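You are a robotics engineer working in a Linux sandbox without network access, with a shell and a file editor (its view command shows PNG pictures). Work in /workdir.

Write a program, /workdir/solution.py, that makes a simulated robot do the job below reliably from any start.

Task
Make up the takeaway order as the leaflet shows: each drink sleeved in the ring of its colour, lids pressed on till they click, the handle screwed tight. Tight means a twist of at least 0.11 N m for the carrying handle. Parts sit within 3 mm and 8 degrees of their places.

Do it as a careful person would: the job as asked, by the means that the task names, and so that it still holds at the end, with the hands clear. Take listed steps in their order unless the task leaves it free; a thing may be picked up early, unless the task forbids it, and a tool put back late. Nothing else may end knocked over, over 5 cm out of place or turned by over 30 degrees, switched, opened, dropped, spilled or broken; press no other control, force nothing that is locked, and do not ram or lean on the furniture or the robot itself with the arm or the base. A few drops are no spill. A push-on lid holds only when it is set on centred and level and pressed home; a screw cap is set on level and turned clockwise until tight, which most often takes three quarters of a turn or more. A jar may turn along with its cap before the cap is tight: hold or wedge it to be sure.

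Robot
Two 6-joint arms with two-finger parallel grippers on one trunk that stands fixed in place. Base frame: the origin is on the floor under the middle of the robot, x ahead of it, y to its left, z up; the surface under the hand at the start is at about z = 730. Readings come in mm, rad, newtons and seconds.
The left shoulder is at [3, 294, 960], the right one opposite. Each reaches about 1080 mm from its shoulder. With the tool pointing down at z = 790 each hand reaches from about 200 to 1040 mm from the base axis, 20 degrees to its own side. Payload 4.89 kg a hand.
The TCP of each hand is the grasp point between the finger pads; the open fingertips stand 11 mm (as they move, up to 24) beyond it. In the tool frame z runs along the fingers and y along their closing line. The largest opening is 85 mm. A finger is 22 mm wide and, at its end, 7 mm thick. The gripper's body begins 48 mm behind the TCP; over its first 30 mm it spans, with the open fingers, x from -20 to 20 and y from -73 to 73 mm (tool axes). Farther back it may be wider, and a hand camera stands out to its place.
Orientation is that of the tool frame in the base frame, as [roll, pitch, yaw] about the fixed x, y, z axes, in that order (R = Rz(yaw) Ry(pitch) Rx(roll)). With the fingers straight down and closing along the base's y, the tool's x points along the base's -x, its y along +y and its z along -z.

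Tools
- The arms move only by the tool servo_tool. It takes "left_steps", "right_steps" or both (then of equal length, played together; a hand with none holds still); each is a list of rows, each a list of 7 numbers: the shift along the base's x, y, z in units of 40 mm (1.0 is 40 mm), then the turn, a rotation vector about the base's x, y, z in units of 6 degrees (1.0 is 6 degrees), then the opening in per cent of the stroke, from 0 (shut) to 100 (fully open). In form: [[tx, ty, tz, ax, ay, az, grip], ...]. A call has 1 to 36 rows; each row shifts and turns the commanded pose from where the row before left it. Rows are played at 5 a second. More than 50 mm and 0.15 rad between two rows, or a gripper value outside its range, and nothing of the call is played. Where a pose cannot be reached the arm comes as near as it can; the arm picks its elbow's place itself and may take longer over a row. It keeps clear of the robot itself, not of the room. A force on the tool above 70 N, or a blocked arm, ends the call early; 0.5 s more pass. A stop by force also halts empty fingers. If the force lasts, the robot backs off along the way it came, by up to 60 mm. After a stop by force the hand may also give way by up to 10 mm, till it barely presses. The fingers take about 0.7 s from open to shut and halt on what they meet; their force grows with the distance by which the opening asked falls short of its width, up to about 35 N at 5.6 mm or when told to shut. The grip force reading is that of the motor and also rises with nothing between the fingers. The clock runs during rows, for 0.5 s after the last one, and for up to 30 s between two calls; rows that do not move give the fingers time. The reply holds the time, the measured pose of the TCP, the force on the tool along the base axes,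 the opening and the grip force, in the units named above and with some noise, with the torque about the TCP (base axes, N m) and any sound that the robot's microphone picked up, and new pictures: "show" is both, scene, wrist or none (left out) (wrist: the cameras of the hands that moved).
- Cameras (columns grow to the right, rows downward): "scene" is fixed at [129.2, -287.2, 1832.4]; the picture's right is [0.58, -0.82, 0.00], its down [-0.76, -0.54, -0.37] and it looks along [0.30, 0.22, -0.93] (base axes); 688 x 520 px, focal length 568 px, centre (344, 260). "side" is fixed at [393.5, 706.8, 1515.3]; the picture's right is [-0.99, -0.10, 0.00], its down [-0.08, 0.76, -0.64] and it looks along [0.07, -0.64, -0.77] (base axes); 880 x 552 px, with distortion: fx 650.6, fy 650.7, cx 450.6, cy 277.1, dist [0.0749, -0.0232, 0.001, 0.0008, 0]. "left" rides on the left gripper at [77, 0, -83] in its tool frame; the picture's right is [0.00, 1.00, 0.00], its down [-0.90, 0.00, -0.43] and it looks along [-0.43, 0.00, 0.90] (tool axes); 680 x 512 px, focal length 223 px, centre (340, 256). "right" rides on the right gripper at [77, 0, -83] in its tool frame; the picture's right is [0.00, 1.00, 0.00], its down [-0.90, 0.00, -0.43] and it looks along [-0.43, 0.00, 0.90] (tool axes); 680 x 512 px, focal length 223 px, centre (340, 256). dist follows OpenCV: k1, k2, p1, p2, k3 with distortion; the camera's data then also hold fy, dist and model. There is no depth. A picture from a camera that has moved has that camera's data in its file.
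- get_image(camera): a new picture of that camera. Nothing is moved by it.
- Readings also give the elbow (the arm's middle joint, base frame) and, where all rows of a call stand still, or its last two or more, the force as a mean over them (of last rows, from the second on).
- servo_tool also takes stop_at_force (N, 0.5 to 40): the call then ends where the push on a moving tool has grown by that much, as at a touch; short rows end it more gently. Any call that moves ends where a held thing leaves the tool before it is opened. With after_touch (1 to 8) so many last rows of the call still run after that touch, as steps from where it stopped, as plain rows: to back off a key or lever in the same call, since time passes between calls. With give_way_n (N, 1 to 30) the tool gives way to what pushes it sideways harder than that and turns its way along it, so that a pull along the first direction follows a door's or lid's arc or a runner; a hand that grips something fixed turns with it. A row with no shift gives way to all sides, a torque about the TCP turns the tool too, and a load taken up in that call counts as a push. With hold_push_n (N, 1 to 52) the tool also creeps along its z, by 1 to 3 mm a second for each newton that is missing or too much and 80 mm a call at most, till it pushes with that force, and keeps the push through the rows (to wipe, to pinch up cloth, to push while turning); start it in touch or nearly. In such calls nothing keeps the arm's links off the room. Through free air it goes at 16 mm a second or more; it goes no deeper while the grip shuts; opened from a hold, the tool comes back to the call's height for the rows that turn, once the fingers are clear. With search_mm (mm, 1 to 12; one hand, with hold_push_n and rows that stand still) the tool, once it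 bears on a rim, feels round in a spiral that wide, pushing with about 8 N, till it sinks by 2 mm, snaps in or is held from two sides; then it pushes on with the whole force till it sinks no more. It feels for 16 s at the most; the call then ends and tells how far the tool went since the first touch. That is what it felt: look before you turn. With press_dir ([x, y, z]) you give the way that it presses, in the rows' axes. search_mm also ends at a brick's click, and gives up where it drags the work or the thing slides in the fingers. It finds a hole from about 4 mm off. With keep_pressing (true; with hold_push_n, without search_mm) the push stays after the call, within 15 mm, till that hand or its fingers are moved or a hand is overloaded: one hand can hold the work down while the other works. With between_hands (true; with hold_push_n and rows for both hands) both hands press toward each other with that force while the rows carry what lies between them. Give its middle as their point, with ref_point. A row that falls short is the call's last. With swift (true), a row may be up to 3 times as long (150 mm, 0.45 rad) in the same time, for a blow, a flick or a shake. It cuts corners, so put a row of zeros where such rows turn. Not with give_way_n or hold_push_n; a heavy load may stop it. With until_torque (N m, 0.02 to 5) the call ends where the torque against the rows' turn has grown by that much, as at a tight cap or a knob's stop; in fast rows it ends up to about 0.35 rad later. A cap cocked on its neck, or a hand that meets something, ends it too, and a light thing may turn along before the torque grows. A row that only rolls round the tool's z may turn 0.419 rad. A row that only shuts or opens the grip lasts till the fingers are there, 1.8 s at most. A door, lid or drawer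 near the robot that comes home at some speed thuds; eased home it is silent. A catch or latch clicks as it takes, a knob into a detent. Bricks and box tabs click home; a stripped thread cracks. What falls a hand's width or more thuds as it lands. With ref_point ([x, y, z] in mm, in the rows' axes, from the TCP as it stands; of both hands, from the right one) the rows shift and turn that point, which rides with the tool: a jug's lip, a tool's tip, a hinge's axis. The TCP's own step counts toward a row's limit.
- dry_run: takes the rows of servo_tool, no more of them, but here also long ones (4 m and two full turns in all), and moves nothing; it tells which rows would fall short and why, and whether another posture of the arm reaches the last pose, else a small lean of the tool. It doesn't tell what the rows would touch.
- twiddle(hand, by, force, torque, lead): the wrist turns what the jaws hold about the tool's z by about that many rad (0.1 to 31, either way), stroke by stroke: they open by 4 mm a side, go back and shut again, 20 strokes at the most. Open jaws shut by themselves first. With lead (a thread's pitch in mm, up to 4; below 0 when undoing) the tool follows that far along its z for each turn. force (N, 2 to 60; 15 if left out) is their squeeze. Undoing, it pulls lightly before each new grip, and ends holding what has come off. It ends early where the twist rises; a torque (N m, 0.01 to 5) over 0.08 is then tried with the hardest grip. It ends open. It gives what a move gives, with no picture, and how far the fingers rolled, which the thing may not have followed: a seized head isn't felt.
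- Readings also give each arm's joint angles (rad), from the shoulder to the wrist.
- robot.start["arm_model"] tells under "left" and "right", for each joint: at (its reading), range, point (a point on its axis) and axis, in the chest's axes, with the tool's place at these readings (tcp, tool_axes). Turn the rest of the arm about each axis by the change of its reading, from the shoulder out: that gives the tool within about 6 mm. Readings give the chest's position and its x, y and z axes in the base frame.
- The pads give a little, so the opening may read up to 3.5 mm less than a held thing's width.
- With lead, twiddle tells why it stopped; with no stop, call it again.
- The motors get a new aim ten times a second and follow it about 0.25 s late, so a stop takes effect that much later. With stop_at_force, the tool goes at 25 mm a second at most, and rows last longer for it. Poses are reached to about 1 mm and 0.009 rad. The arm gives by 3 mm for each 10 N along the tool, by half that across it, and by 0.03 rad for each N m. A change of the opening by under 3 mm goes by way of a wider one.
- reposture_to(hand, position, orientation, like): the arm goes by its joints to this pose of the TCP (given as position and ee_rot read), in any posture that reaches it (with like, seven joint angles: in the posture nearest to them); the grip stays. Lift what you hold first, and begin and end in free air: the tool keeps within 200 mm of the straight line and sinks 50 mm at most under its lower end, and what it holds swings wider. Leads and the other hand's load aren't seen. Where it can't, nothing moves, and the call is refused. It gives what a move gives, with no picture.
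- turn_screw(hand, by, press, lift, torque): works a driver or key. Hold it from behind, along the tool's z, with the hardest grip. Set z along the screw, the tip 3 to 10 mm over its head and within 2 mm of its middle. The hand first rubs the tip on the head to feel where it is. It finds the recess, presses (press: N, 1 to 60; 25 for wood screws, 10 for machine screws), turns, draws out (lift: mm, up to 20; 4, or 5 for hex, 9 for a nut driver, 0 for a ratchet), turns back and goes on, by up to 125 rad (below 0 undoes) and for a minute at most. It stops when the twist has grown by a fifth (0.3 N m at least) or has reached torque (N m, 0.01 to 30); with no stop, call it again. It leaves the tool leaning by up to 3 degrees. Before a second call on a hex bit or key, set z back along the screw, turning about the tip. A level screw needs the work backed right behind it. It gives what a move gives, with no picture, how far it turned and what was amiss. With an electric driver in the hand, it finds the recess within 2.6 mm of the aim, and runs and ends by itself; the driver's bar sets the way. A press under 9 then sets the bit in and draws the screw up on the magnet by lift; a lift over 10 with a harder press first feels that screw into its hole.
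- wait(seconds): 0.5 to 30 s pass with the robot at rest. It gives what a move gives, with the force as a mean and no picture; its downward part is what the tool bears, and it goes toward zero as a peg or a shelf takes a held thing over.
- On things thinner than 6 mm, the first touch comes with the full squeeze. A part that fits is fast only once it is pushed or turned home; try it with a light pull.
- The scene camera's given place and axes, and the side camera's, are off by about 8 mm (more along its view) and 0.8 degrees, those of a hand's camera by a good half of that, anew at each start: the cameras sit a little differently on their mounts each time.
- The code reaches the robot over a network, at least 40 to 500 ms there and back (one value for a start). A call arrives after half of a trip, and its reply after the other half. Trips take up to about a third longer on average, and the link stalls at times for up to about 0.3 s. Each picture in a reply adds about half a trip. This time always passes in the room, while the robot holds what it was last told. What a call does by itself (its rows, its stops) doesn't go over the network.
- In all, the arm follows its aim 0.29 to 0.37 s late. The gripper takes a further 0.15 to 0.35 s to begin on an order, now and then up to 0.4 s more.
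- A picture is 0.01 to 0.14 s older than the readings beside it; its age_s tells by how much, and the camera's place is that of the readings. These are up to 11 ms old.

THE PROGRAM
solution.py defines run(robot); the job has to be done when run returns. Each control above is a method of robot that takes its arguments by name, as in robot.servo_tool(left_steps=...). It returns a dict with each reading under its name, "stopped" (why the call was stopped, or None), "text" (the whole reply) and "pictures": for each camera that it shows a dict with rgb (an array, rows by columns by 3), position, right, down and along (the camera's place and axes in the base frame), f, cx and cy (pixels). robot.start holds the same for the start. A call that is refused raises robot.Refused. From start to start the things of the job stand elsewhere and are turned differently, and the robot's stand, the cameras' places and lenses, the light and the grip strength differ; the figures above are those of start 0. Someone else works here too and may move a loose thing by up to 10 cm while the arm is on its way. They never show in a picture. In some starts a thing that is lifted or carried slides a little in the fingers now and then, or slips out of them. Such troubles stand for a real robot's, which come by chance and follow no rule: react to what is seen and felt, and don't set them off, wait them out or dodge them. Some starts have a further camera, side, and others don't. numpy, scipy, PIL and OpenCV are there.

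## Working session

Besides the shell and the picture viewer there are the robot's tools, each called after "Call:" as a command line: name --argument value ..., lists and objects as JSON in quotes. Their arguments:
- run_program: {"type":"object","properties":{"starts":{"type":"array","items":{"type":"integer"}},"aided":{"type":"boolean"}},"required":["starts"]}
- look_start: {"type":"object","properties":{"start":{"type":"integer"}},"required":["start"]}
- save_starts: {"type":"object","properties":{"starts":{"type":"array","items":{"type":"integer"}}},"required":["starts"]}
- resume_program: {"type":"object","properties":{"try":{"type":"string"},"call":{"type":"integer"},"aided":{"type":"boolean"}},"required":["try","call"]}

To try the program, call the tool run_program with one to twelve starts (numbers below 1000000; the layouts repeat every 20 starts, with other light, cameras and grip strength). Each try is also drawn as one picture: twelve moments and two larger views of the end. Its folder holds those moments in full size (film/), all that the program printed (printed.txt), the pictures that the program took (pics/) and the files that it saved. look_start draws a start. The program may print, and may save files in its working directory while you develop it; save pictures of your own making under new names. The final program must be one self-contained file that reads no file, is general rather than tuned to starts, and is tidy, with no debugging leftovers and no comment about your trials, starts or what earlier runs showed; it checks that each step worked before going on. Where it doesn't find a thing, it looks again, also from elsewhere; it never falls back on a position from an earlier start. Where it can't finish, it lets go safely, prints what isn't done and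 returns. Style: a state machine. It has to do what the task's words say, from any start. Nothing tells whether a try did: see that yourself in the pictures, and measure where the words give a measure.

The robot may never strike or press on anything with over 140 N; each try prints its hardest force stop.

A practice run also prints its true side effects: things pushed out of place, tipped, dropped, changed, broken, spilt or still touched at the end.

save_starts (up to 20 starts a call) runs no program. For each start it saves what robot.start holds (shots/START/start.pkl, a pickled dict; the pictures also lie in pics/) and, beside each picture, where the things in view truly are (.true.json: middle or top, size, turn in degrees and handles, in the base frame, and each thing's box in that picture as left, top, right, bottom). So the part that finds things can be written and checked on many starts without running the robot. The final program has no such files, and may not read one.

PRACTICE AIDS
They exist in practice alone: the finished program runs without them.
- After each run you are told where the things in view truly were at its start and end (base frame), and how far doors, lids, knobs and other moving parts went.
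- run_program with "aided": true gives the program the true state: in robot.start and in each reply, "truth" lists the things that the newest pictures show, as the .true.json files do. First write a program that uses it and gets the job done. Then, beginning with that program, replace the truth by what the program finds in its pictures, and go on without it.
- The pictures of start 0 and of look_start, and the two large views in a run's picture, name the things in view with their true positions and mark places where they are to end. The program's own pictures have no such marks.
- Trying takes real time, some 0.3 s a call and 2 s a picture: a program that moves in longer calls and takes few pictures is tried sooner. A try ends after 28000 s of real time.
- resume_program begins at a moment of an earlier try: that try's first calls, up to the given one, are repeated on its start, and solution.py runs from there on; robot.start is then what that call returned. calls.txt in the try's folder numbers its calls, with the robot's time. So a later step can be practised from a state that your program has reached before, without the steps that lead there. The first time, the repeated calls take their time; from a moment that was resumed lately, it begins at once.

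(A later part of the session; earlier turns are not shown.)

```bash
cd /workdir; cat src/60_job.py
```

```text
# ---------------------------------------------------------------------------------------------------------------------
# The job
# ---------------------------------------------------------------------------------------------------------------------

OVERHEAD = TABLE + 300.0
SURVEY_STOPS = [(460.0, 150.0), (660.0, 150.0), (850.0, 150.0), (850.0, -150.0), (660.0, -150.0), (460.0, -150.0)]
SURVEY_VARIANTS = [(0.0, 0.0), (-60.0, 25.0), (-30.0, -25.0)]  # shift along x, yaw
NUDGES = [(0.0, 0.0), (0.0, 0.0), (1.8, 0.0), (-1.8, 0.0), (0.0, 1.8), (0.0, -1.8)]
SEAT_SLACK = 5.5  # less than any rim stands above its seat
LID_FORCES = (10.0, 16.0)
TIGHT_TORQUE = 0.15  # N m; 0.11 is asked for
MOST_TROUBLES = 12  # at one stage of the job


class Job:
    """The state machine.  Each state is a method that returns the next state; a Trouble leads to recover."""

    def __init__(self, robot):
        self.arms = [Arm(robot, "left"), Arm(robot, "right")]
        self.scene = Scene()
        self.views = []
        self.surveys = 0
        self.troubles = Counter()
        self.calibrated = False
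        self.move = self.grasp = self.held = self.failed_arm = None
        self.nudges, self.tried = [], []
        self.let_go_at = np.array([*np.mean(SURVEY_STOPS, axis=0), TABLE])

    def run(self):
        state = self.survey
        while state:
            try:
                state = state()
            except (Trouble, ValueError, cv2.error) as trouble:
                state = self.setback(f"In {state.__name__}: {trouble}")

    def setback(self, report):
        print(report)
        stage = len(self.scene.open_berths())
        self.troubles[stage] += 1
        return self.recover if self.troubles[stage] <= MOST_TROUBLES else self.finish

    # Looking round ---------------------------------------------------------------------------------------------------

    def survey(self):
        """Take pictures of the whole table with both hands, from other places each time."""
        shift, yaw = SURVEY_VARIANTS[self.surveys % len(SURVEY_VARIANTS)]
        self.surveys += 1
        self.views = []
        for arm in self.arms:
            arm.grip = STROKE
            self.rise(arm)
        for x, y in SURVEY_STOPS:
            stops = {arm: Pose(np.array([x + shift, y + 300.0 * arm.side, OVERHEAD]), yaw) for arm in self.arms}
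            stopped = play({arm: arm.rows([stop]) for arm, stop in stops.items()})
            if stopped:
                raise Trouble(stopped)
            self.views += [arm.look() for arm in self.arms]
        return self.take_stock if self.calibrated else self.calibrate

    def calibrate(self):
        """Find each hand camera's error from close pictures of the carrier."""
        carrier = find_carrier(self.views)
        seen = best_of(as_seen(carrier, view) for view in nearest(self.views, carrier.place, 4))
        if seen.support < CARRIER_SUPPORT:
            raise Trouble("the carrier is not in sight")
        for arm in self.arms:
            self.use(arm)
            arm.follow([Pose(seen.place, 70.0 * arm.side).at_height(OVERHEAD - 50.0)])
            close = []
            for yaw in (70.0, -20.0, -110.0):
                arm.follow([Pose(seen.place, yaw * arm.side).at_height(TABLE + 70.0)], STEADY)
                close.append(arm.look())
            arm.follow([arm.pose.at_height(OVERHEAD - 50.0)])
            far = nearest([view for view in self.views if view.mount is arm.mount], seen.place, 2)
            carrier = calibrate(carrier, far, close)
            if carrier.support < CALIBRATED_SUPPORT:
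                arm.mount[:] = 0.0
                raise Trouble(f"the {arm.name} camera's pictures of the carrier disagree")
        self.scene.carrier, self.calibrated = carrier, True
        return self.take_stock

    def take_stock(self):
        scene = self.scene
        scene.track_carrier(self.views, search=True)
        leaflet = find_leaflet(self.views)
        if leaflet.support < LEAFLET_SUPPORT:
            raise Trouble("the leaflet is not in sight")
        scene.leaflet = leaflet
        scene.take_stock(self.views)
        if scene.missing():
            return self.search
        self.check_berths(nearest(self.views, scene.carrier.place, 6))
        return self.choose

    # A part that has fallen ------------------------------------------------------------------------------------------

    def search(self):
        """Look for a missing part in any pose, first in the survey's pictures and then from close by."""
        scene, kind = self.scene, self.scene.missing()[0]
        for lead in scene.leads(kind, self.views, self.let_go_at)[:8]:
            far = nearest(self.views, lead, 4)
            part = scene.fallen(kind, lead, far, FALLEN_SUPPORT_AFAR)
            if part:
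                self.use(rescuer(scene, self.arms, part, self.arm, self.failed_arm))
                close = self.look_around(Pose(part.middle).at_height(TABLE + 175.0))
                part = scene.fallen(kind, heart(part), close + far[:2], FALLEN_SUPPORT)
            if part:
                self.move = Move(self.arm, part, scene.open_berths(kind)[0])
                return self.retrieve
        raise Trouble(f"a {kind} is not in sight")

    def retrieve(self):
        """Take the fallen part as deep as the fingers get."""
        arm, part = self.arm, self.move.part
        self.failed_arm = arm
        grasp = rescue_grasp(self.scene, arm, part, self.tried)
        self.tried.append(grasp)
        width = breadth(part, grasp)
        arm.grip = min(STROKE, width + RESCUE_GAP)
        self.travel(grasp.shifted(70.0 * UP))
        arm.follow([grasp.shifted(30.0 * UP)], GENTLE, stop_at_force=5.0)
        arm.trim(grasp.shifted(30.0 * UP), tolerance=0.7)
        if arm.sink(arm.place[2] - grasp.place[2]):
            arm.follow([arm.pose.shifted((1.0 + fingertip(width) - fingertip(arm.grip)) * UP)], GENTLE)
        arm.set_grip(0.0)
        if arm.opening < 4.0:
            raise Trouble(f"the fingers missed the fallen {part.kind}")
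        held = part.into(arm)
        arm.follow([arm.pose.shifted(30.0 * UP)], 2.0, stop_at_force=3.5)  # More would mean that it is caught.
        self.held, self.tried, self.failed_arm = held, [], None
        return self.stand_up

    def stand_up(self):
        """Put it on a free spot, turned toward upright; a new survey shows whether it needs a second turn."""
        self.put_down(resting_place(self.scene, [self.arm], self.move.part, self.held))
        return self.setback(f"A fallen {self.move.part.kind} was picked up and put on the table.")

    # Taking a part ---------------------------------------------------------------------------------------------------

    def choose(self):
        if not self.scene.open_berths():
            return self.inspect
        self.move = next_move(self.scene, self.arms, self.arm)
        self.use(self.move.arm)
        return self.approach

    def approach(self):
        """Go over the part and see that it still is where it was."""
        arm, scene, part = self.arm, self.scene, self.move.part
        scene.doubted = part
        grasp = best_grasp(scene, arm, part)
        arm.grip = PARTS[part.kind].width + APPROACH_GAP
        hover = grasp.at_height(max(grasp.place[2] + 45.0, TABLE + 100.0))
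        views = []
        if part.kind == "biscuit":  # From the pose in which it is taken it is only seen edge-on.
            self.travel(cruising(askew(arm, hover), None, scene.skyline()))
            views.append(arm.look())
        self.travel(hover)
        seen = fit(part, views + [arm.look()], 8.0, others=scene.around(part))
        if seen.support < CLOSE_SUPPORT:
            raise Trouble(f"the {part.kind} is not where it was")
        scene.replace(part, seen)
        self.move = self.move._replace(part=seen)
        if flat_distance(seen.place, part.place) > 4.0:
            return self.approach
        self.grasp = holding(gripped(part.kind, grasp.pitch), seen.place, grasp.yaw + wrap(seen.yaw - part.yaw))
        return self.take

    def take(self):
        arm, part, grasp = self.arm, self.move.part, self.grasp
        width = PARTS[part.kind].width
        if part.kind == "lid":  # It is held by its dome, with the fingertips on its shoulder to press it home.
            arm.set_grip(width + 4.0)
            arm.follow([grasp.shifted(13.0 * UP)], GENTLE, stop_at_force=5.0)
            arm.trim(grasp.shifted(13.0 * UP))
            arm.sink(18.0, force=2.5)
            if arm.place[2] > grasp.place[2] + 5.0:
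                raise Trouble("the fingers met the lid's top")
        else:
            arm.follow([grasp], GENTLE, stop_at_force=5.0)
            arm.trim(grasp, tolerance=0.7)
        arm.set_grip(width - SQUEEZE)
        if abs(arm.opening - width) > 3.0:
            raise Trouble(f"the fingers missed the {part.kind}")
        self.held = gripped(part.kind, arm.pose.pitch)
        self.held.place = part.into(arm).place * [1, 0, 1]
        self.held.colour = part.colour
        self.scene.replace(part, None)
        self.scene.doubted = None
        arm.heard, self.nudges, self.move.berth.fastened = "", list(NUDGES), False
        if part.kind in FASTENED and self.scene.sits(self.move.berth, part, slack=4.0):
            return self.press if part.kind == "lid" else self.screw
        arm.follow([grasp.shifted(30.0 * UP)], GENTLE)
        return self.set_down if self.move.stopover else self.carry

    def set_down(self):
        self.put_down(self.move.stopover)
        return self.choose

    # Putting it in ---------------------------------------------------------------------------------------------------

    def carry(self):
        """Bring the part over its berth and see that the carrier still is where it was."""
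        arm, scene = self.arm, self.scene
        goal = scene.goal(self.move.berth)
        pose = best_pose(scene, arm, self.held, goal, RELEASE_GAP)
        if pose is None:
            raise Trouble("the carrier is out of this arm's reach")
        self.travel(cruising(pose, self.held, scene.skyline()))
        view = arm.look()
        scene.track_carrier([view], [self.held.out_of(arm)])
        self.check_hold(view)
        return self.align

    def align(self):
        """Hold the part just over its berth as a fresh look shows both; after repeated misses, a little beside."""
        arm, scene, berth = self.arm, self.scene, self.move.berth
        if not self.nudges:
            raise Trouble(f"the {berth.kind} does not go home")
        yaw, drop = arm.pose.yaw, PARTS[berth.kind].entry - PARTS[berth.kind].seat
        arm.follow([holding(self.held, scene.goal(berth).place + (drop + 14.0) * UP, yaw)], STEADY)
        view = arm.look()
        scene.track_carrier([view], [self.held.out_of(arm)])
        self.check_hold(view)
        above = holding(self.held, scene.goal(berth).place + turn("z", yaw) @ [*self.nudges.pop(0), drop + 3.0], yaw)
        arm.follow([above], GENTLE)
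        arm.trim(above, self.held.place)
        return self.press if berth.kind == "lid" else self.insert

    def insert(self):
        """Lower the part until it rests; where it lands on a rim, feel round for the opening."""
        arm, kind = self.arm, self.move.berth.kind
        for attempt in range(1 if kind == "handle" else 3):
            if attempt:
                arm.feel_round()
            arm.sink(self.height_to_go() + 6.0)
            if self.height_to_go() < SEAT_SLACK:
                return self.screw if kind == "handle" else self.release
        return self.align

    def press(self):
        """Press the lid until it is heard to click."""
        for force in LID_FORCES:
            self.arm.sink(self.height_to_go() + 9.0, force)
            if "snap" in self.arm.heard or "click" in self.arm.heard:
                self.move.berth.fastened = True
                return self.release
        return self.align

    def screw(self):
        """Turn the handle clockwise, stroke by stroke, till it is snug, and then on till the twist shows it tight."""
        arm, scene = self.arm, self.scene
        handle, self.held = self.held.out_of(arm), None
        scene.replace(None, handle)
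        heading = arm.heading(handle.place)
        arm.set_grip(0.0)
        snug = False
        for _ in range(8):
            if snug:
                if arm.twist(handle.place, -30.0, 1.0, 2 * TIGHT_TORQUE) or arm.torque() > TIGHT_TORQUE:
                    self.move.berth.fastened = True
                    return self.release
                snug = False
            else:
                stroke = heading - YAW_RANGE - arm.pose.yaw
                stopped = arm.twist(handle.place, stroke, 6.0, TIGHT_TORQUE, hold_push_n=4.0)
                snug = stopped or arm.torque() > TIGHT_TORQUE
            arm.set_grip(arm.opening + RELEASE_GAP)
            scene.track_carrier([arm.look()])
            fresh = holding(gripped("handle"), scene.carrier.place + STUD_SEAT * UP, heading + YAW_RANGE * (not snug))
            arm.follow([fresh._replace(yaw=arm.pose.yaw), fresh])
            arm.trim(fresh, tolerance=0.6)
            arm.set_grip(0.0)
        raise Trouble("the handle does not get tight")

    def release(self):
        self.let_go()
        return self.verify

    def verify(self):
        """See that the part sits in its berth, if need be from a second place."""
        arm, scene, berth = self.arm, self.scene, self.move.berth
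        view = arm.look()
        scene.track_carrier([view], [scene.goal(berth)])
        part = scene.sight(berth, [view])
        if not scene.sits(berth, part):
            self.travel(askew(arm, arm.pose.at_height(TABLE + 200.0)))
            part = scene.sight(berth, [view, arm.look()])
        if not scene.sits(berth, part):
            raise Trouble(f"the {berth.kind} does not sit in its place")
        scene.settle(berth, part)
        return self.choose

    # Ending ----------------------------------------------------------------------------------------------------------

    def inspect(self):
        """Look at the finished order from all sides."""
        views = self.look_around(Pose(self.scene.carrier.place + 200.0 * UP))
        self.scene.track_carrier(views)
        self.check_berths(views)
        return self.finish

    def recover(self):
        """Put down what is still in the hand, and look at everything anew."""
        arm, scene = self.arm, self.scene
        if self.held and arm.opening > arm.grip + 2.5:
            part = self.move.part
            arm.follow([cruising(arm.pose, self.held, scene.skyline())], GENTLE)
            go_back = scene.on_open_table(part.place) and part.tilt < 1.0 and not scene.blocked
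            self.put_down(part if go_back else resting_place(scene, [arm], part, self.held))
        elif arm.grip < STROKE:
            self.let_go()
        for arm in self.arms:
            self.park(arm)
        return self.survey

    def finish(self):
        """Leave both hands empty and clear, and report."""
        for way_out in (self.recover, self.abandon):
            try:
                way_out()
                break
            except Trouble as trouble:
                print(f"In finish: {trouble}")
        undone = [berth.name for berth in self.scene.open_berths()]
        print(f"Not done: {'; '.join(undone)}" if undone else "The order is made up.")

    def abandon(self):
        """Lower what is held until something bears it, and leave it there."""
        if self.held:
            self.arm.sink(self.held.out_of(self.arm).bottom - TABLE + 5.0)
        self.let_go()
        self.park(self.arm)

    # Motions and checks that the states share ------------------------------------------------------------------------

    def use(self, arm):
        self.arm = arm
        for other in self.arms:
            if other is not arm:
                self.park(other)

    def rise(self, arm):
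        """Bring an empty hand up overhead, by way of the front of the leaflet if that is known."""
        pose, poses = arm.pose, []
        if pose.place[2] > OVERHEAD - 5.0:
            return
        if self.scene.leaflet:
            pose = pose.at_height(max(pose.place[2], cruising(pose, None, self.scene.skyline()).place[2]))
            poses = [pose, self.scene.before_leaflet(pose)]
            pose = poses[-1]
        arm.follow(poses + [arm.within_reach(pose.at_height(OVERHEAD)._replace(pitch=0.0))])

    def park(self, arm):
        rest = Pose(np.array([380.0, 500.0 * arm.side, OVERHEAD]))
        if np.linalg.norm(arm.place - rest.place) > 10.0:
            self.rise(arm)
            arm.follow([rest])

    def travel(self, goal):
        """Go up, across in front of the leaflet, and down to a pose."""
        arm, scene = self.arm, self.scene
        level = cruising(goal, self.held, scene.skyline()).place[2]
        start, end = (pose.at_height(max(level, pose.place[2])) for pose in (arm.pose, goal))
        arm.follow([start, scene.before_leaflet(start), scene.before_leaflet(end), end, goal],
                   STEADY if self.held else BRISK)

    def look_around(self, pose):
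        """Take pictures from three sides, with the hand as near to a pose as it can safely be."""
        arm, views = self.arm, []
        pose = arm.within_reach(self.scene.before_leaflet(pose))
        for swing in (-100.0, 0.0, 100.0):
            self.travel(pose._replace(yaw=arm.heading(pose.place) + swing))
            views.append(arm.look())
        return views

    def check_hold(self, view):
        """See whether the part has slid in the fingers, and note where it now is."""
        arm = self.arm
        if arm.opening < arm.grip + 2.5:
            raise Trouble(f"the {self.held.kind} has slipped out")
        expected = self.held.out_of(arm)
        x, y, z, _, swing, _ = np.kron(np.eye(2), arm.axes.T)
        slides = [[z, y]] if expected.kind == "biscuit" else [[z, y], [x, z, y], [x, z, y, swing]]
        fits = [fit(expected, [view], 0.0, FLAT)] + [fit(expected, [view], 8.0, np.array(slide)) for slide in slides]
        seen = plainest(fits, (0.0, 0.05, 0.12, 0.25))
        if seen.support >= CLOSE_SUPPORT:
            self.held = seen.into(arm)

    def check_berths(self, views):
        """See that the parts in sight still sit; one that doesn't is done again.  Open cups show too faintly."""
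        scene = self.scene
        topmost = {tuple(berth.spot): berth for berth in scene.berths if berth.part}
        for berth in (berth for berth in topmost.values() if berth.kind != "cup"):
            if not scene.sits(berth, scene.sight(berth, views), least_support=STILL_SEATED_SUPPORT):
                berth.part = None
                raise Trouble(f"a {berth.kind} has left its place")

    def height_to_go(self):
        return max(0.0, self.held.out_of(self.arm).place[2] - self.scene.goal(self.move.berth).place[2])

    def put_down(self, target):
        """Stand the held part as the target stands, to be taken again."""
        arm, scene = self.arm, self.scene
        pose = best_pose(scene, arm, self.held, target, APPROACH_GAP, any_yaw=target is not self.move.part)
        if pose is None:
            raise Trouble("the free spot is out of reach")
        self.travel(cruising(pose, self.held, scene.skyline()))
        self.check_hold(arm.look())
        pose = grounded(holding(self.held, target.place, pose.yaw), self.held, target.place[2] + 25.0)
        if not arm.play(arm.rows([pose], GENTLE), stop_at_force=4.0):
            arm.trim(pose, self.held.place)
            arm.sink(32.0)
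        if arm.place[2] > pose.place[2] - 13.0:
            scene.blocked.append(target.place)
            raise Trouble(f"the {target.kind} met something before it stood")
        scene.replace(None, target)
        self.let_go(2 * target.radius + RELEASE_GAP + 4.0)

    def let_go(self, opening=0.0):
        arm = self.arm
        self.held, self.let_go_at = None, arm.place
        arm.set_grip(max(opening, arm.opening + RELEASE_GAP))
        if arm.place[2] < TABLE + 170.0:
            arm.follow([arm.pose.shifted(45.0 * UP)], GENTLE)


def run(robot):
    Job(robot).run()
```

```bash
cd /workdir; cat src/40_scene.py src/50_plan.py
```

```text
# ---------------------------------------------------------------------------------------------------------------------
# What is on the table
# ---------------------------------------------------------------------------------------------------------------------


class Handling(NamedTuple):
    """How a kind of part is recognised, held and put in."""

    least_support: float  # in the pictures from afar
    width: float  # between the pads
    tip: float  # height of the fingertips above its foot
    entry: float  # height of its foot where it can first touch its berth
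    seat: float  # height of its foot at rest in its berth
    steady: float  # tilt from which it still settles on its foot
    extra_pitch: float  # beyond the hand's usual range, to stand it up after a fall


PARTS = {
    "biscuit": Handling(0.50, 10.0, 30.0, SLOT_TOP, 7.0, 4.0, 10.0),
    "pot": Handling(0.52, 36.0, 14.0, WELL_TOP, 7.0, 25.0, 0.0),
    "handle": Handling(0.60, 33.5, 110.0, STUD_TOP, 15.6, 6.0, 10.0),
    "sleeve": Handling(0.50, 58.0, 18.0, RING_TOP, RING_LEDGE, 30.0, 0.0),
    "cup": Handling(0.42, 58.0, 48.0, 49.0, 7.0, 15.0, 10.0),
    "lid": Handling(0.62, 53.0, 7.0, 73.0, 69.0, 66.0, 15.0),
}
FASTENED = ("handle", "lid")
CARRIER_SUPPORT = 0.55
LEAFLET_SUPPORT = 0.35
CLOSE_SUPPORT = 0.6
STILL_SEATED_SUPPORT = 0.45
LIDDED_SUPPORT = 0.68  # An open cup's rim looks much like a lid.
FALLEN_SUPPORT_AFAR, FALLEN_SUPPORT = 0.48, 0.59


class Berth:
    """A place on the carrier; part is the thing that sits there, in the carrier's frame."""

    def __init__(self, kind, spot, name, colour=None):
        self.kind, self.spot, self.name, self.colour = kind, np.array([*spot, 0.0]), name, colour
        self.part = None
        self.fastened = False


def leaflet_order():
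    berths = [Berth("biscuit", spot, f"biscuit in slot {k}") for k, spot in enumerate(SLOTS, 1)]
    berths += [Berth("pot", spot, f"cream pot in well {k}") for k, spot in enumerate(WELLS, 1)]
    berths += [Berth("handle", (0.0, 0.0), "handle screwed tight")]
    for kind in ("sleeve", "cup", "lid"):
        berths += [Berth(kind, spot, f"{kind} at the {colour} ring", colour if kind == "cup" else None)
                   for colour, spot in RINGS.items()]
    return berths


def gripper_points(opening):
    """Points that fill the gripper's boxes."""
    points = []
    for x0, x1, y0, y1, z0, z1 in gripper_boxes(opening):
        xs, ys = (np.linspace(low, high, 2 + int((high - low) / 12)) for low, high in ((x0, x1), (y0, y1)))
        box = np.array(list(itertools.product(xs, ys, np.linspace(z0, z1, 2 + int((z1 - z0) / (x1 - x0) * 1.5)))))
        if x1 == y1:  # The wrist is round.
            box[:, :2] *= x1 / np.maximum(x1, np.linalg.norm(box[:, :2], axis=1, keepdims=True))
        points.append(box)
    return np.vstack(points)


def clearances(points, discs):
    """The distance of each point from the nearest disc, taken as solid down to the table; negative inside."""
    aside = np.hypot(points[:, 0:1] - discs[:, 0], points[:, 1:2] - discs[:, 1]) - discs[:, 3]
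    above = points[:, 2:3] - discs[:, 2]
    gaps = np.where((aside > 0) & (above > 0), np.hypot(aside, above), np.maximum(aside, above))
    return gaps.min(axis=1, initial=np.inf)


class Scene:
    """Where things are, as last seen."""

    def __init__(self):
        self.carrier = self.leaflet = None
        self.loose = []
        self.seen = []
        self.doubted = None  # the part that the hand last went for in vain
        self.blocked = []  # places where a part could not be put down
        self.berths = leaflet_order()

    def open_berths(self, kind=None):
        return [berth for berth in self.berths if berth.part is None and kind in (None, berth.kind)]

    def seated(self, carrier):
        return [berth.part.out_of(carrier) for berth in self.berths if berth.part]

    def others(self, part=None):
        return [other for other in self.loose if other is not part] + self.seated(self.carrier)

    def around(self, part):
        """The things that may hide a part: all but those right under it."""
        return [other for other in self.others() if flat_distance(other.place, part.place) > 10.0]

    def settle(self, berth, part):
        berth.part = part.into(self.carrier)
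        self.loose = [other for other in self.loose if flat_distance(other.place, part.place) > 10.0]

    def goal(self, berth):
        """The berth's part as it will sit; a lid is centred on its cup."""
        below = [other.part.place for other in self.berths if other.part and np.array_equal(other.spot, berth.spot)]
        x, y, _ = below[-1] if below and berth.kind == "lid" else berth.spot
        return Thing(berth.kind, (x, y, PARTS[berth.kind].seat)).out_of(self.carrier)

    def behind_leaflet(self, place):
        x, y, _ = self.leaflet.to_own(place)
        return x > 0 and abs(y) < LEAFLET[0] / 2

    def on_carrier(self, place):
        return (np.abs(self.carrier.to_own(place)[:2]) < np.array(PLATE[:2]) / 2).all()

    def on_open_table(self, place):
        return not self.on_carrier(place) and not self.behind_leaflet(place)

    def sight(self, berth, views):
        """The part that the views show in a berth."""
        goal = self.goal(berth)
        if berth.kind == "handle":
            goal.place[2] = TABLE + STUD_SEAT
        freedoms = [None] if berth.kind == "biscuit" else [FLAT, ANY_WAY[:5]]
        return plainest([fit(goal, views, 4.0, freedom, self.around(goal)) for freedom in freedoms], (0.0, 0.1))

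    def sits(self, berth, part, slack=0.0, least_support=CLOSE_SUPPORT):
        """Whether a part that was seen is in its berth, or no more than slack above it."""
        own = part.into(self.carrier)
        seat = STUD_SEAT if berth.kind == "handle" else PARTS[berth.kind].seat
        return (part.support >= least_support and flat_distance(own.place, berth.spot) < PLACE_TOLERANCE
                and abs(own.place[2] - seat) < PLACE_TOLERANCE + slack
                and max(own.tilt, abs(own.yaw)) < TILT_TOLERANCE)

    def track_carrier(self, views, screens=(), search=False):
        """Update the carrier's pose, unless the hand and the parts hide nearly all of it."""
        screens = [*screens, *self.loose]
        guesses = [self.carrier] + (plate_guesses(views, self.carrier.yaw) if search else [])
        carrier = best_of(fit(guess, views, 6.0, others=screens + self.seated(guess)) for guess in guesses)
        if carrier.support >= CARRIER_SUPPORT:
            self.carrier = carrier
        elif probes_of(carrier, views, screens=screens_of(screens + self.seated(carrier))):
            raise Trouble("the carrier is not where it was")

    def believes(self, part, least_support):
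        doubted = self.doubted and flat_distance(part.place, self.doubted.place) < 6.0
        return part.support >= least_support and not doubted

    def take_stock(self, views):
        """Find the parts that are not yet in the carrier."""
        found = []
        for kind, handling in PARTS.items():
            wanted = len(self.open_berths(kind))
            for guesses in guesses_for(kind, views, AREA, wanted + 10) if wanted else []:
                if self.on_open_table(guesses[0].place):
                    near = nearest(views, guesses[0].place, 6)
                    part = best_of(fit(guess, near, 4.0) for guess in guesses)
                    if self.believes(part, handling.least_support):
                        found.append(part)
        self.loose = []
        for part in sorted(found, key=lambda thing: PARTS[thing.kind].least_support - thing.support):
            apart = all(flat_distance(part.place, other.place) > 0.8 * (part.radius + other.radius)
                        for other in self.loose)
            if apart and len(self.stock(part.kind)) < len(self.open_berths(part.kind)):
                self.loose.append(part)
        self.seen += self.loose
        for berth in self.open_berths(self.open_berths()[0].kind) if self.open_berths() else []:
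            if len(self.stock(berth.kind)) < len(self.open_berths(berth.kind)):
                part = self.sight(berth, nearest(views, self.carrier.place, 6))
                if self.believes(part, LIDDED_SUPPORT if part.kind == "lid" else CLOSE_SUPPORT):
                    self.loose.append(part)
        self.doubted = None
        cups, colours = self.stock("cup"), [berth.colour for berth in self.open_berths("cup")]
        if cups:
            bands = [band_colours(cup, nearest(views, cup.place, 6), self.others(cup)) for cup in cups]
            match = [[band[colour] for colour in colours] for band in bands]
            for row, column in zip(*linear_sum_assignment(match, maximize=True)):
                cups[row].colour = colours[column]
        for berth, part in itertools.product(self.open_berths(), self.loose):
            fast = berth.fastened or berth.kind not in FASTENED
            if (part.kind, part.colour) == (berth.kind, berth.colour) and fast and self.sits(berth, part):
                self.settle(berth, part)

    def stock(self, kind):
        return [part for part in self.loose if part.kind == kind]

    def missing(self):
        return [kind for kind in PARTS if len(self.stock(kind)) < len(self.open_berths(kind))]

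    def fallen(self, kind, lead, views, least_support):
        """The part that lies near a lead, if it is clearly seen, not one of the known ones and not in mid-air."""
        part = fallen_at(kind, lead, TABLE + PLATE[2] * self.on_carrier(lead), views, self.others())
        known = any(np.linalg.norm(other.middle - part.middle) < 0.8 * min(part.height, part.radius)
                    for other in self.others() if other.kind == kind)
        borne = part.bottom < TABLE + RING_TOP or clearances(part.surface, self.obstacles()).min() < 8.0
        if part.support >= least_support and borne and not known and not self.behind_leaflet(part.middle):
            return part
        return None

    def leads(self, kind, views, lost_at):
        """Places where a missing part may lie, leaving out those in the leaflet or in a known part."""
        return [lead for lead in leads_for(kind, views, lost_at) if not self.behind_leaflet(lead) and not any(
            flat_distance(lead, other.place) < other.radius - 6.0 and lead[2] < other.place[2] + other.height + 3.0
            for other in self.others())]

    def replace(self, old, new):
        """Note that a loose part has moved, gone (new is None) or come (old is None)."""
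        self.loose = [part for part in self.loose + [new] if part is not old and part is not None]

    def obstacles(self, apart_from=None):
        """Discs for all that the hand must keep off; the room behind the leaflet counts as solid."""
        half, lean, height = LEAFLET[0] / 2, LEAFLET[1], LEAFLET[2]
        slope = [(x + 12.0, y, height * min(1.0, x / lean))
                 for x in np.arange(0.0, 2 * lean, 14.0) for y in np.linspace(6.0 - half, half - 6.0, 24)]
        rings = [(*spot, RING_TOP) for spot in RINGS.values()]
        return np.vstack([np.c_[self.leaflet.to_base(slope), np.full(len(slope), 12.0)],
                          np.c_[self.carrier.to_base(rings), np.full(len(rings), RING_OUTER)]]
                         + [other.discs() for other in self.others(apart_from)])

    def skyline(self, carried=None):
        """The height at which all but the leaflet is passed safely, leaving out the kind that is to be carried."""
        tops = [part.place[2] + part.height for part in self.others() if part.kind != carried]
        return 20.0 + max(tops, default=TABLE + RING_TOP)

    def before_leaflet(self, pose):
        """The pose, drawn back if it is level with the leaflet or behind it."""
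        beyond = self.leaflet.to_own(pose.place)[0] + 30.0 + abs(pose.pitch)
        return pose.shifted(-max(0.0, beyond) * self.leaflet.axes[:, 0])

    def free_spots(self, apart_from=None):
        """Spots on the table, which is known to lie between the things seen on it, and the room around each."""
        corners = np.array([thing.place[:2] for thing in self.seen + [self.carrier]], np.float32)
        hull = cv2.convexHull(corners)
        spots = np.array([spot for spot in level_grid(AREA, TABLE, 15.0).reshape(-1, 3)
                          if cv2.pointPolygonTest(hull, (float(spot[0]), float(spot[1])), False) >= 0])
        racks = [thing.place for thing in self.seen if thing.kind == "biscuit"]
        taken = np.vstack([self.obstacles(apart_from)] + [(*place, 45.0) for place in racks + self.blocked])
        room = clearances(spots - 100 * UP, taken)
        beside_carrier = (np.abs(self.carrier.to_own(spots)[:, :2]) - np.array(PLATE[:2]) / 2).max(axis=1)
        return spots, np.minimum(room, beside_carrier)


# ---------------------------------------------------------------------------------------------------------------------
# Planning
# ---------------------------------------------------------------------------------------------------------------------

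APPROACH_GAP, RESCUE_GAP, RELEASE_GAP, SQUEEZE = 18.0, 9.0, 8.0, 7.0  # openings, as against a part's width
LEAST_REACH = 8.0
AMPLE_ROOM = 14.0
YAW_RANGE = 150.0
PITCH_RANGE = (-55.0, 45.0)  # in which the hand's body stays higher than its fingertips
ARM_RADIUS, FINGER_WIDTH = 70.0, 22.0
RESCUE_DEPTH = 9.0  # of the fingertips beyond a fallen part's axis
HAND_BODY = np.array([point for point in gripper_points(STROKE) if point[2] <= -48.0])


class Move(NamedTuple):
    """One part's journey in one hand: to its berth, or to a stopover on the table from where it can be taken there."""

    arm: Arm
    part: Thing
    berth: Berth
    stopover: Optional[Thing] = None


def gripped(kind, pitch=0.0):
    """A part in the tool frame, as it is held when it is taken standing with the hand pitched."""
    part, handling = Thing(kind, np.zeros(3), turn("z", 90.0)), PARTS[kind]
    overlap = (part.height - handling.tip) / 2
    pose = Pose((handling.tip + overlap) * UP, 0.0, pitch)
    return part.into(pose.shifted((overlap - fingertip(handling.width)) * pose.axes[:, 2]))


def righting(held):
    """For a part given in the tool frame: the pitch that brings it nearest to upright, and how far that falls short."""
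    extra = PARTS[held.kind].extra_pitch
    wanted = math.degrees(math.atan2(-held.axes[0, 2], -held.axes[2, 2]))
    pitch = min(max(wanted, PITCH_RANGE[0] - extra), PITCH_RANGE[1] + extra)
    return pitch, wanted - pitch


def can_stand(held):
    return abs(righting(held)[1]) <= PARTS[held.kind].steady


def holding(held, foot, yaw):
    """The pose in which a part, given in the tool frame, stands with its foot there, or lies if it can't stand."""
    pitch, shortfall = righting(held)
    if not can_stand(held):
        lying = math.copysign(RESTING_TILTS[held.kind][1], shortfall)
        pitch = float(np.clip(pitch + shortfall - lying, *PITCH_RANGE))
    pose = Pose(foot, yaw, pitch)
    return pose.shifted(-pose.axes @ held.place)


def hand_body(pose):
    return HAND_BODY @ pose.axes.T + pose.place


def hangs_clear(held):
    """Whether a part, given in the tool frame, hangs lower than the fingers and the hand as it is put down."""
    pose = holding(held, np.zeros(3), 0.0)
    return held.out_of(pose).bottom < min(pose.place[2] - FINGER_WIDTH, hand_body(pose)[:, 2].min() - 2.0)


def grounded(pose, held, ground):
    """The pose, at the height at which the held part meets the ground or the hand comes close to it."""
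    return pose.shifted((ground - min(held.out_of(pose).bottom, hand_body(pose)[:, 2].min() - 10.0)) * UP)


def cruising(pose, held, skyline):
    """The pose, raised so that the hand and what it holds pass over everything."""
    hang = fingertip(0.0) if held is None else held.middle[2] + held.height / 2
    return pose.at_height(skyline + max(hang, pose.place[2] - hand_body(pose)[:, 2].min()))


def askew(arm, pose):
    """The pose, turned so that the camera looks from another side."""
    return pose._replace(yaw=pose.yaw + math.copysign(65.0, arm.heading(pose.place) - pose.yaw))


def spare_reach(scene, arm, kind, foot):
    """The arm's spare reach as it holds a part upright over a place."""
    held = gripped(kind)
    pose = holding(held, foot, 0.0)
    return arm.spare_reach(cruising(pose, held, scene.skyline(kind)))


def arm_room(arm, pose, discs):
    """How far the hand's body, the wrist and the forearm keep from the discs and the table."""
    joints = arm.wrist_joints(pose)
    joints = np.vstack([joints, joints[-1] + np.outer((0.15, 0.3), arm.root - joints[-1])])
    near = discs[np.linalg.norm(discs[:, :2] - pose.place[:2], axis=1) < 280.0]
    return min(clearances(hand_body(pose), near).min(), clearances(joints, discs).min() - ARM_RADIUS,
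               joints[:, 2].min() - TABLE - PLATE[2] - ARM_RADIUS)


def first_workable(scene, arm, rated, discs, least_room):
    """Of entries (rating, pose, poses that are to follow), the best one's pose, or None.

    Poses that are much pitched have to leave the arm room and pass a dry run.
    """
    for _, *poses in sorted(rated, key=lambda entry: -entry[0]):
        pitched = [pose for pose in poses if abs(pose.pitch) > 22.0]
        if all(arm_room(arm, pose, discs) > least_room for pose in pitched) and all(
                arm.can_follow([cruising(pose, None, scene.skyline() + 40.0), pose]) for pose in pitched):
            return poses[0]
    return None


def best_pose(scene, arm, held, target, gap, any_yaw=False):
    """The pose that holds a part as the target stands and leaves the hand most room, or None if none is in reach."""
    heading = arm.heading(target.place)
    if target.kind == "biscuit" and not any_yaw:
        swings = [wrap(target.yaw + side - heading) for side in (-90.0, 90.0)]
    else:
        swings = np.arange(-YAW_RANGE, YAW_RANGE + 1, 5.0)
    discs = scene.obstacles(apart_from=target)
    distances = np.linalg.norm(discs[:, :2] - target.place[:2], axis=1)
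    near = discs[(distances > 10.0) & (distances < 200.0)]
    points = gripper_points(PARTS[target.kind].width + gap)
    rated = []
    for swing in swings:
        pose = grounded(holding(held, target.place, heading + swing), held, target.place[2])
        reach = arm.spare_reach(cruising(pose, held, scene.skyline(target.kind)))
        if abs(swing) <= YAW_RANGE and reach >= LEAST_REACH - 4.0:
            room = clearances(points @ pose.axes.T + pose.place, near).min()
            regrasp = [] if can_stand(held) else [pose._replace(pitch=PITCH_RANGE[righting(held)[1] < 0])]
            rated.append((min(room, AMPLE_ROOM) + 0.1 * min(room, 3 * AMPLE_ROOM) - abs(swing) / 60, pose, *regrasp))
    return first_workable(scene, arm, rated, discs[distances > 10.0], 10.0)


def best_grasp(scene, arm, part):
    """The pose in which to take a part; the hand is pitched only as far as its reach demands."""
    for pitch in np.arange(0.0, 31.0, 5.0):
        pose = best_pose(scene, arm, gripped(part.kind, pitch), part, APPROACH_GAP)
        if pose:
            return pose
    raise Trouble(f"a {part.kind} is out of reach")


def breadth(part, pose):
    """The part's extent along the fingers' closing line."""
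    return np.ptp(part.surface @ pose.axes[:, 1])


def rescuer(scene, arms, part, last_arm, failed_arm):
    """The arm to pick a fallen part up with; where both reach it, the last one unless that has failed at it."""
    reaches = {arm: spare_reach(scene, arm, part.kind, part.middle) for arm in arms}
    return max(arms, key=lambda arm: (min(reaches[arm], 100.0), arm is not failed_arm, arm is last_arm))


def grasps_across(arm, part):
    """Poses in which the fingers close across a part's axis, however it lies, and stay above its lowest point."""
    if part.kind == "biscuit":
        yaws = [bearing(axis) + side for axis in part.axes.T[:2] if abs(axis[2]) < 0.75 for side in (-90.0, 90.0)]
    else:
        yaws = bearing(part.axes[:, 2]) + np.arange(0.0, 360.0, 180.0 if 20.0 < part.tilt < 160.0 else 15.0)
    heading, floor = arm.heading(part.middle), max(TABLE, part.bottom) + 1.5
    swings = [swing for swing in wrap(np.array(yaws) - heading) if abs(swing) <= YAW_RANGE]
    shifts = np.linspace(-24.0, 24.0, 7) if part.height > 3 * part.radius else [0.0]
    for swing, pitch, shift in itertools.product(swings, np.linspace(*PITCH_RANGE, 21), shifts):
        aim = Pose(part.to_base((max(17.0, part.height / 2) + shift) * UP), heading + swing, pitch)
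        corner = aim.place[2] + RESCUE_DEPTH * aim.axes[2, 2] - FINGER_WIDTH / 2 * abs(aim.axes[2, 0])
        depth = RESCUE_DEPTH - fingertip(breadth(part, aim))
        yield aim.shifted(depth * aim.axes[:, 2] + max(0.0, floor - corner) * UP)


def rescue_grasp(scene, arm, part, tried):
    """The pose in which to take a fallen part: with room, unlike those tried, and if it can be, fit to stand it up."""
    discs, rated = scene.obstacles(), []
    near = discs[np.linalg.norm(discs[:, :2] - part.middle[:2], axis=1) < 200.0]
    for pose in grasps_across(arm, part):
        held = part.into(pose)
        reach = arm.spare_reach(cruising(pose, None, scene.skyline() + 40.0))
        palm = clearances(hand_body(pose), part.discs()).min()
        if reach >= LEAST_REACH and palm > 0.0 and (hangs_clear(held) or not can_stand(held)):
            room = clearances(gripper_points(breadth(part, pose) + RESCUE_GAP) @ pose.axes.T + pose.place, near).min()
            repeats = sum(np.linalg.norm(np.hstack(pose) - np.hstack(other)) < 10.0 for other in tried)
            strain = (abs(righting(held)[1]) / 30 + abs(pose.pitch) / 40 + flat_distance(pose.place, part.middle) / 30
                      + abs(pose.yaw - arm.heading(pose.place)) / 300)
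            rated.append((min(room, 4.0) + min(room, 0.0) + 6.0 * can_stand(held) - 6.0 * repeats - strain, pose))
    pose = first_workable(scene, arm, rated, discs, 3.0)
    if pose is None:
        raise Trouble(f"the fallen {part.kind} is out of reach")
    return pose


def resting_place(scene, arms, part, held=None):
    """The part as it could stand nearby, where all these arms can take it and the first can put it as it is held."""
    spots, rooms = scene.free_spots(apart_from=part)
    scores = np.minimum(rooms, 70.0) - 0.03 * np.linalg.norm(spots - part.place, axis=1)
    for index in np.argsort(-scores):
        reach = min(spare_reach(scene, arm, part.kind, spots[index]) for arm in arms)
        if rooms[index] > part.radius + 8.0 and reach >= 2 * LEAST_REACH:
            target = part.at(spots[index], np.eye(3))
            if held is None or best_pose(scene, arms[0], held, target, APPROACH_GAP, any_yaw=True):
                return target
    raise Trouble("there is no free spot on the table")


def next_move(scene, arms, last_arm):
    """A move for the leaflet's first unfinished step."""
    kind = scene.open_berths()[0].kind
    parts, berths = scene.stock(kind), scene.open_berths(kind)
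    to_part = np.array([[spare_reach(scene, arm, kind, part.place) for part in parts] for arm in arms])
    to_berth = np.array([[spare_reach(scene, arm, kind, scene.goal(berth).place) for berth in berths] for arm in arms])
    to_both = np.minimum(to_part[:, :, None], to_berth[:, None, :])
    costs = np.array([[flat_distance(part.place, scene.goal(berth).place) + 1e6 * (part.colour != berth.colour)
                       for berth in berths] for part in parts]) + 1e3 * (to_both.max(axis=0) < LEAST_REACH)
    changeover = 300.0 * (to_both.argmax(axis=0) != arms.index(last_arm))
    p, b = min(zip(*linear_sum_assignment(costs)), key=lambda pair: costs[pair] + changeover[pair])
    if to_both[:, p, b].max() >= LEAST_REACH:
        return Move(arms[to_both[:, p, b].argmax()], parts[p], berths[b])
    first, second = arms[to_part[:, p].argmax()], arms[to_berth[:, b].argmax()]
    return Move(first, parts[p], berths[b], resting_place(scene, (first, second), parts[p]))
```

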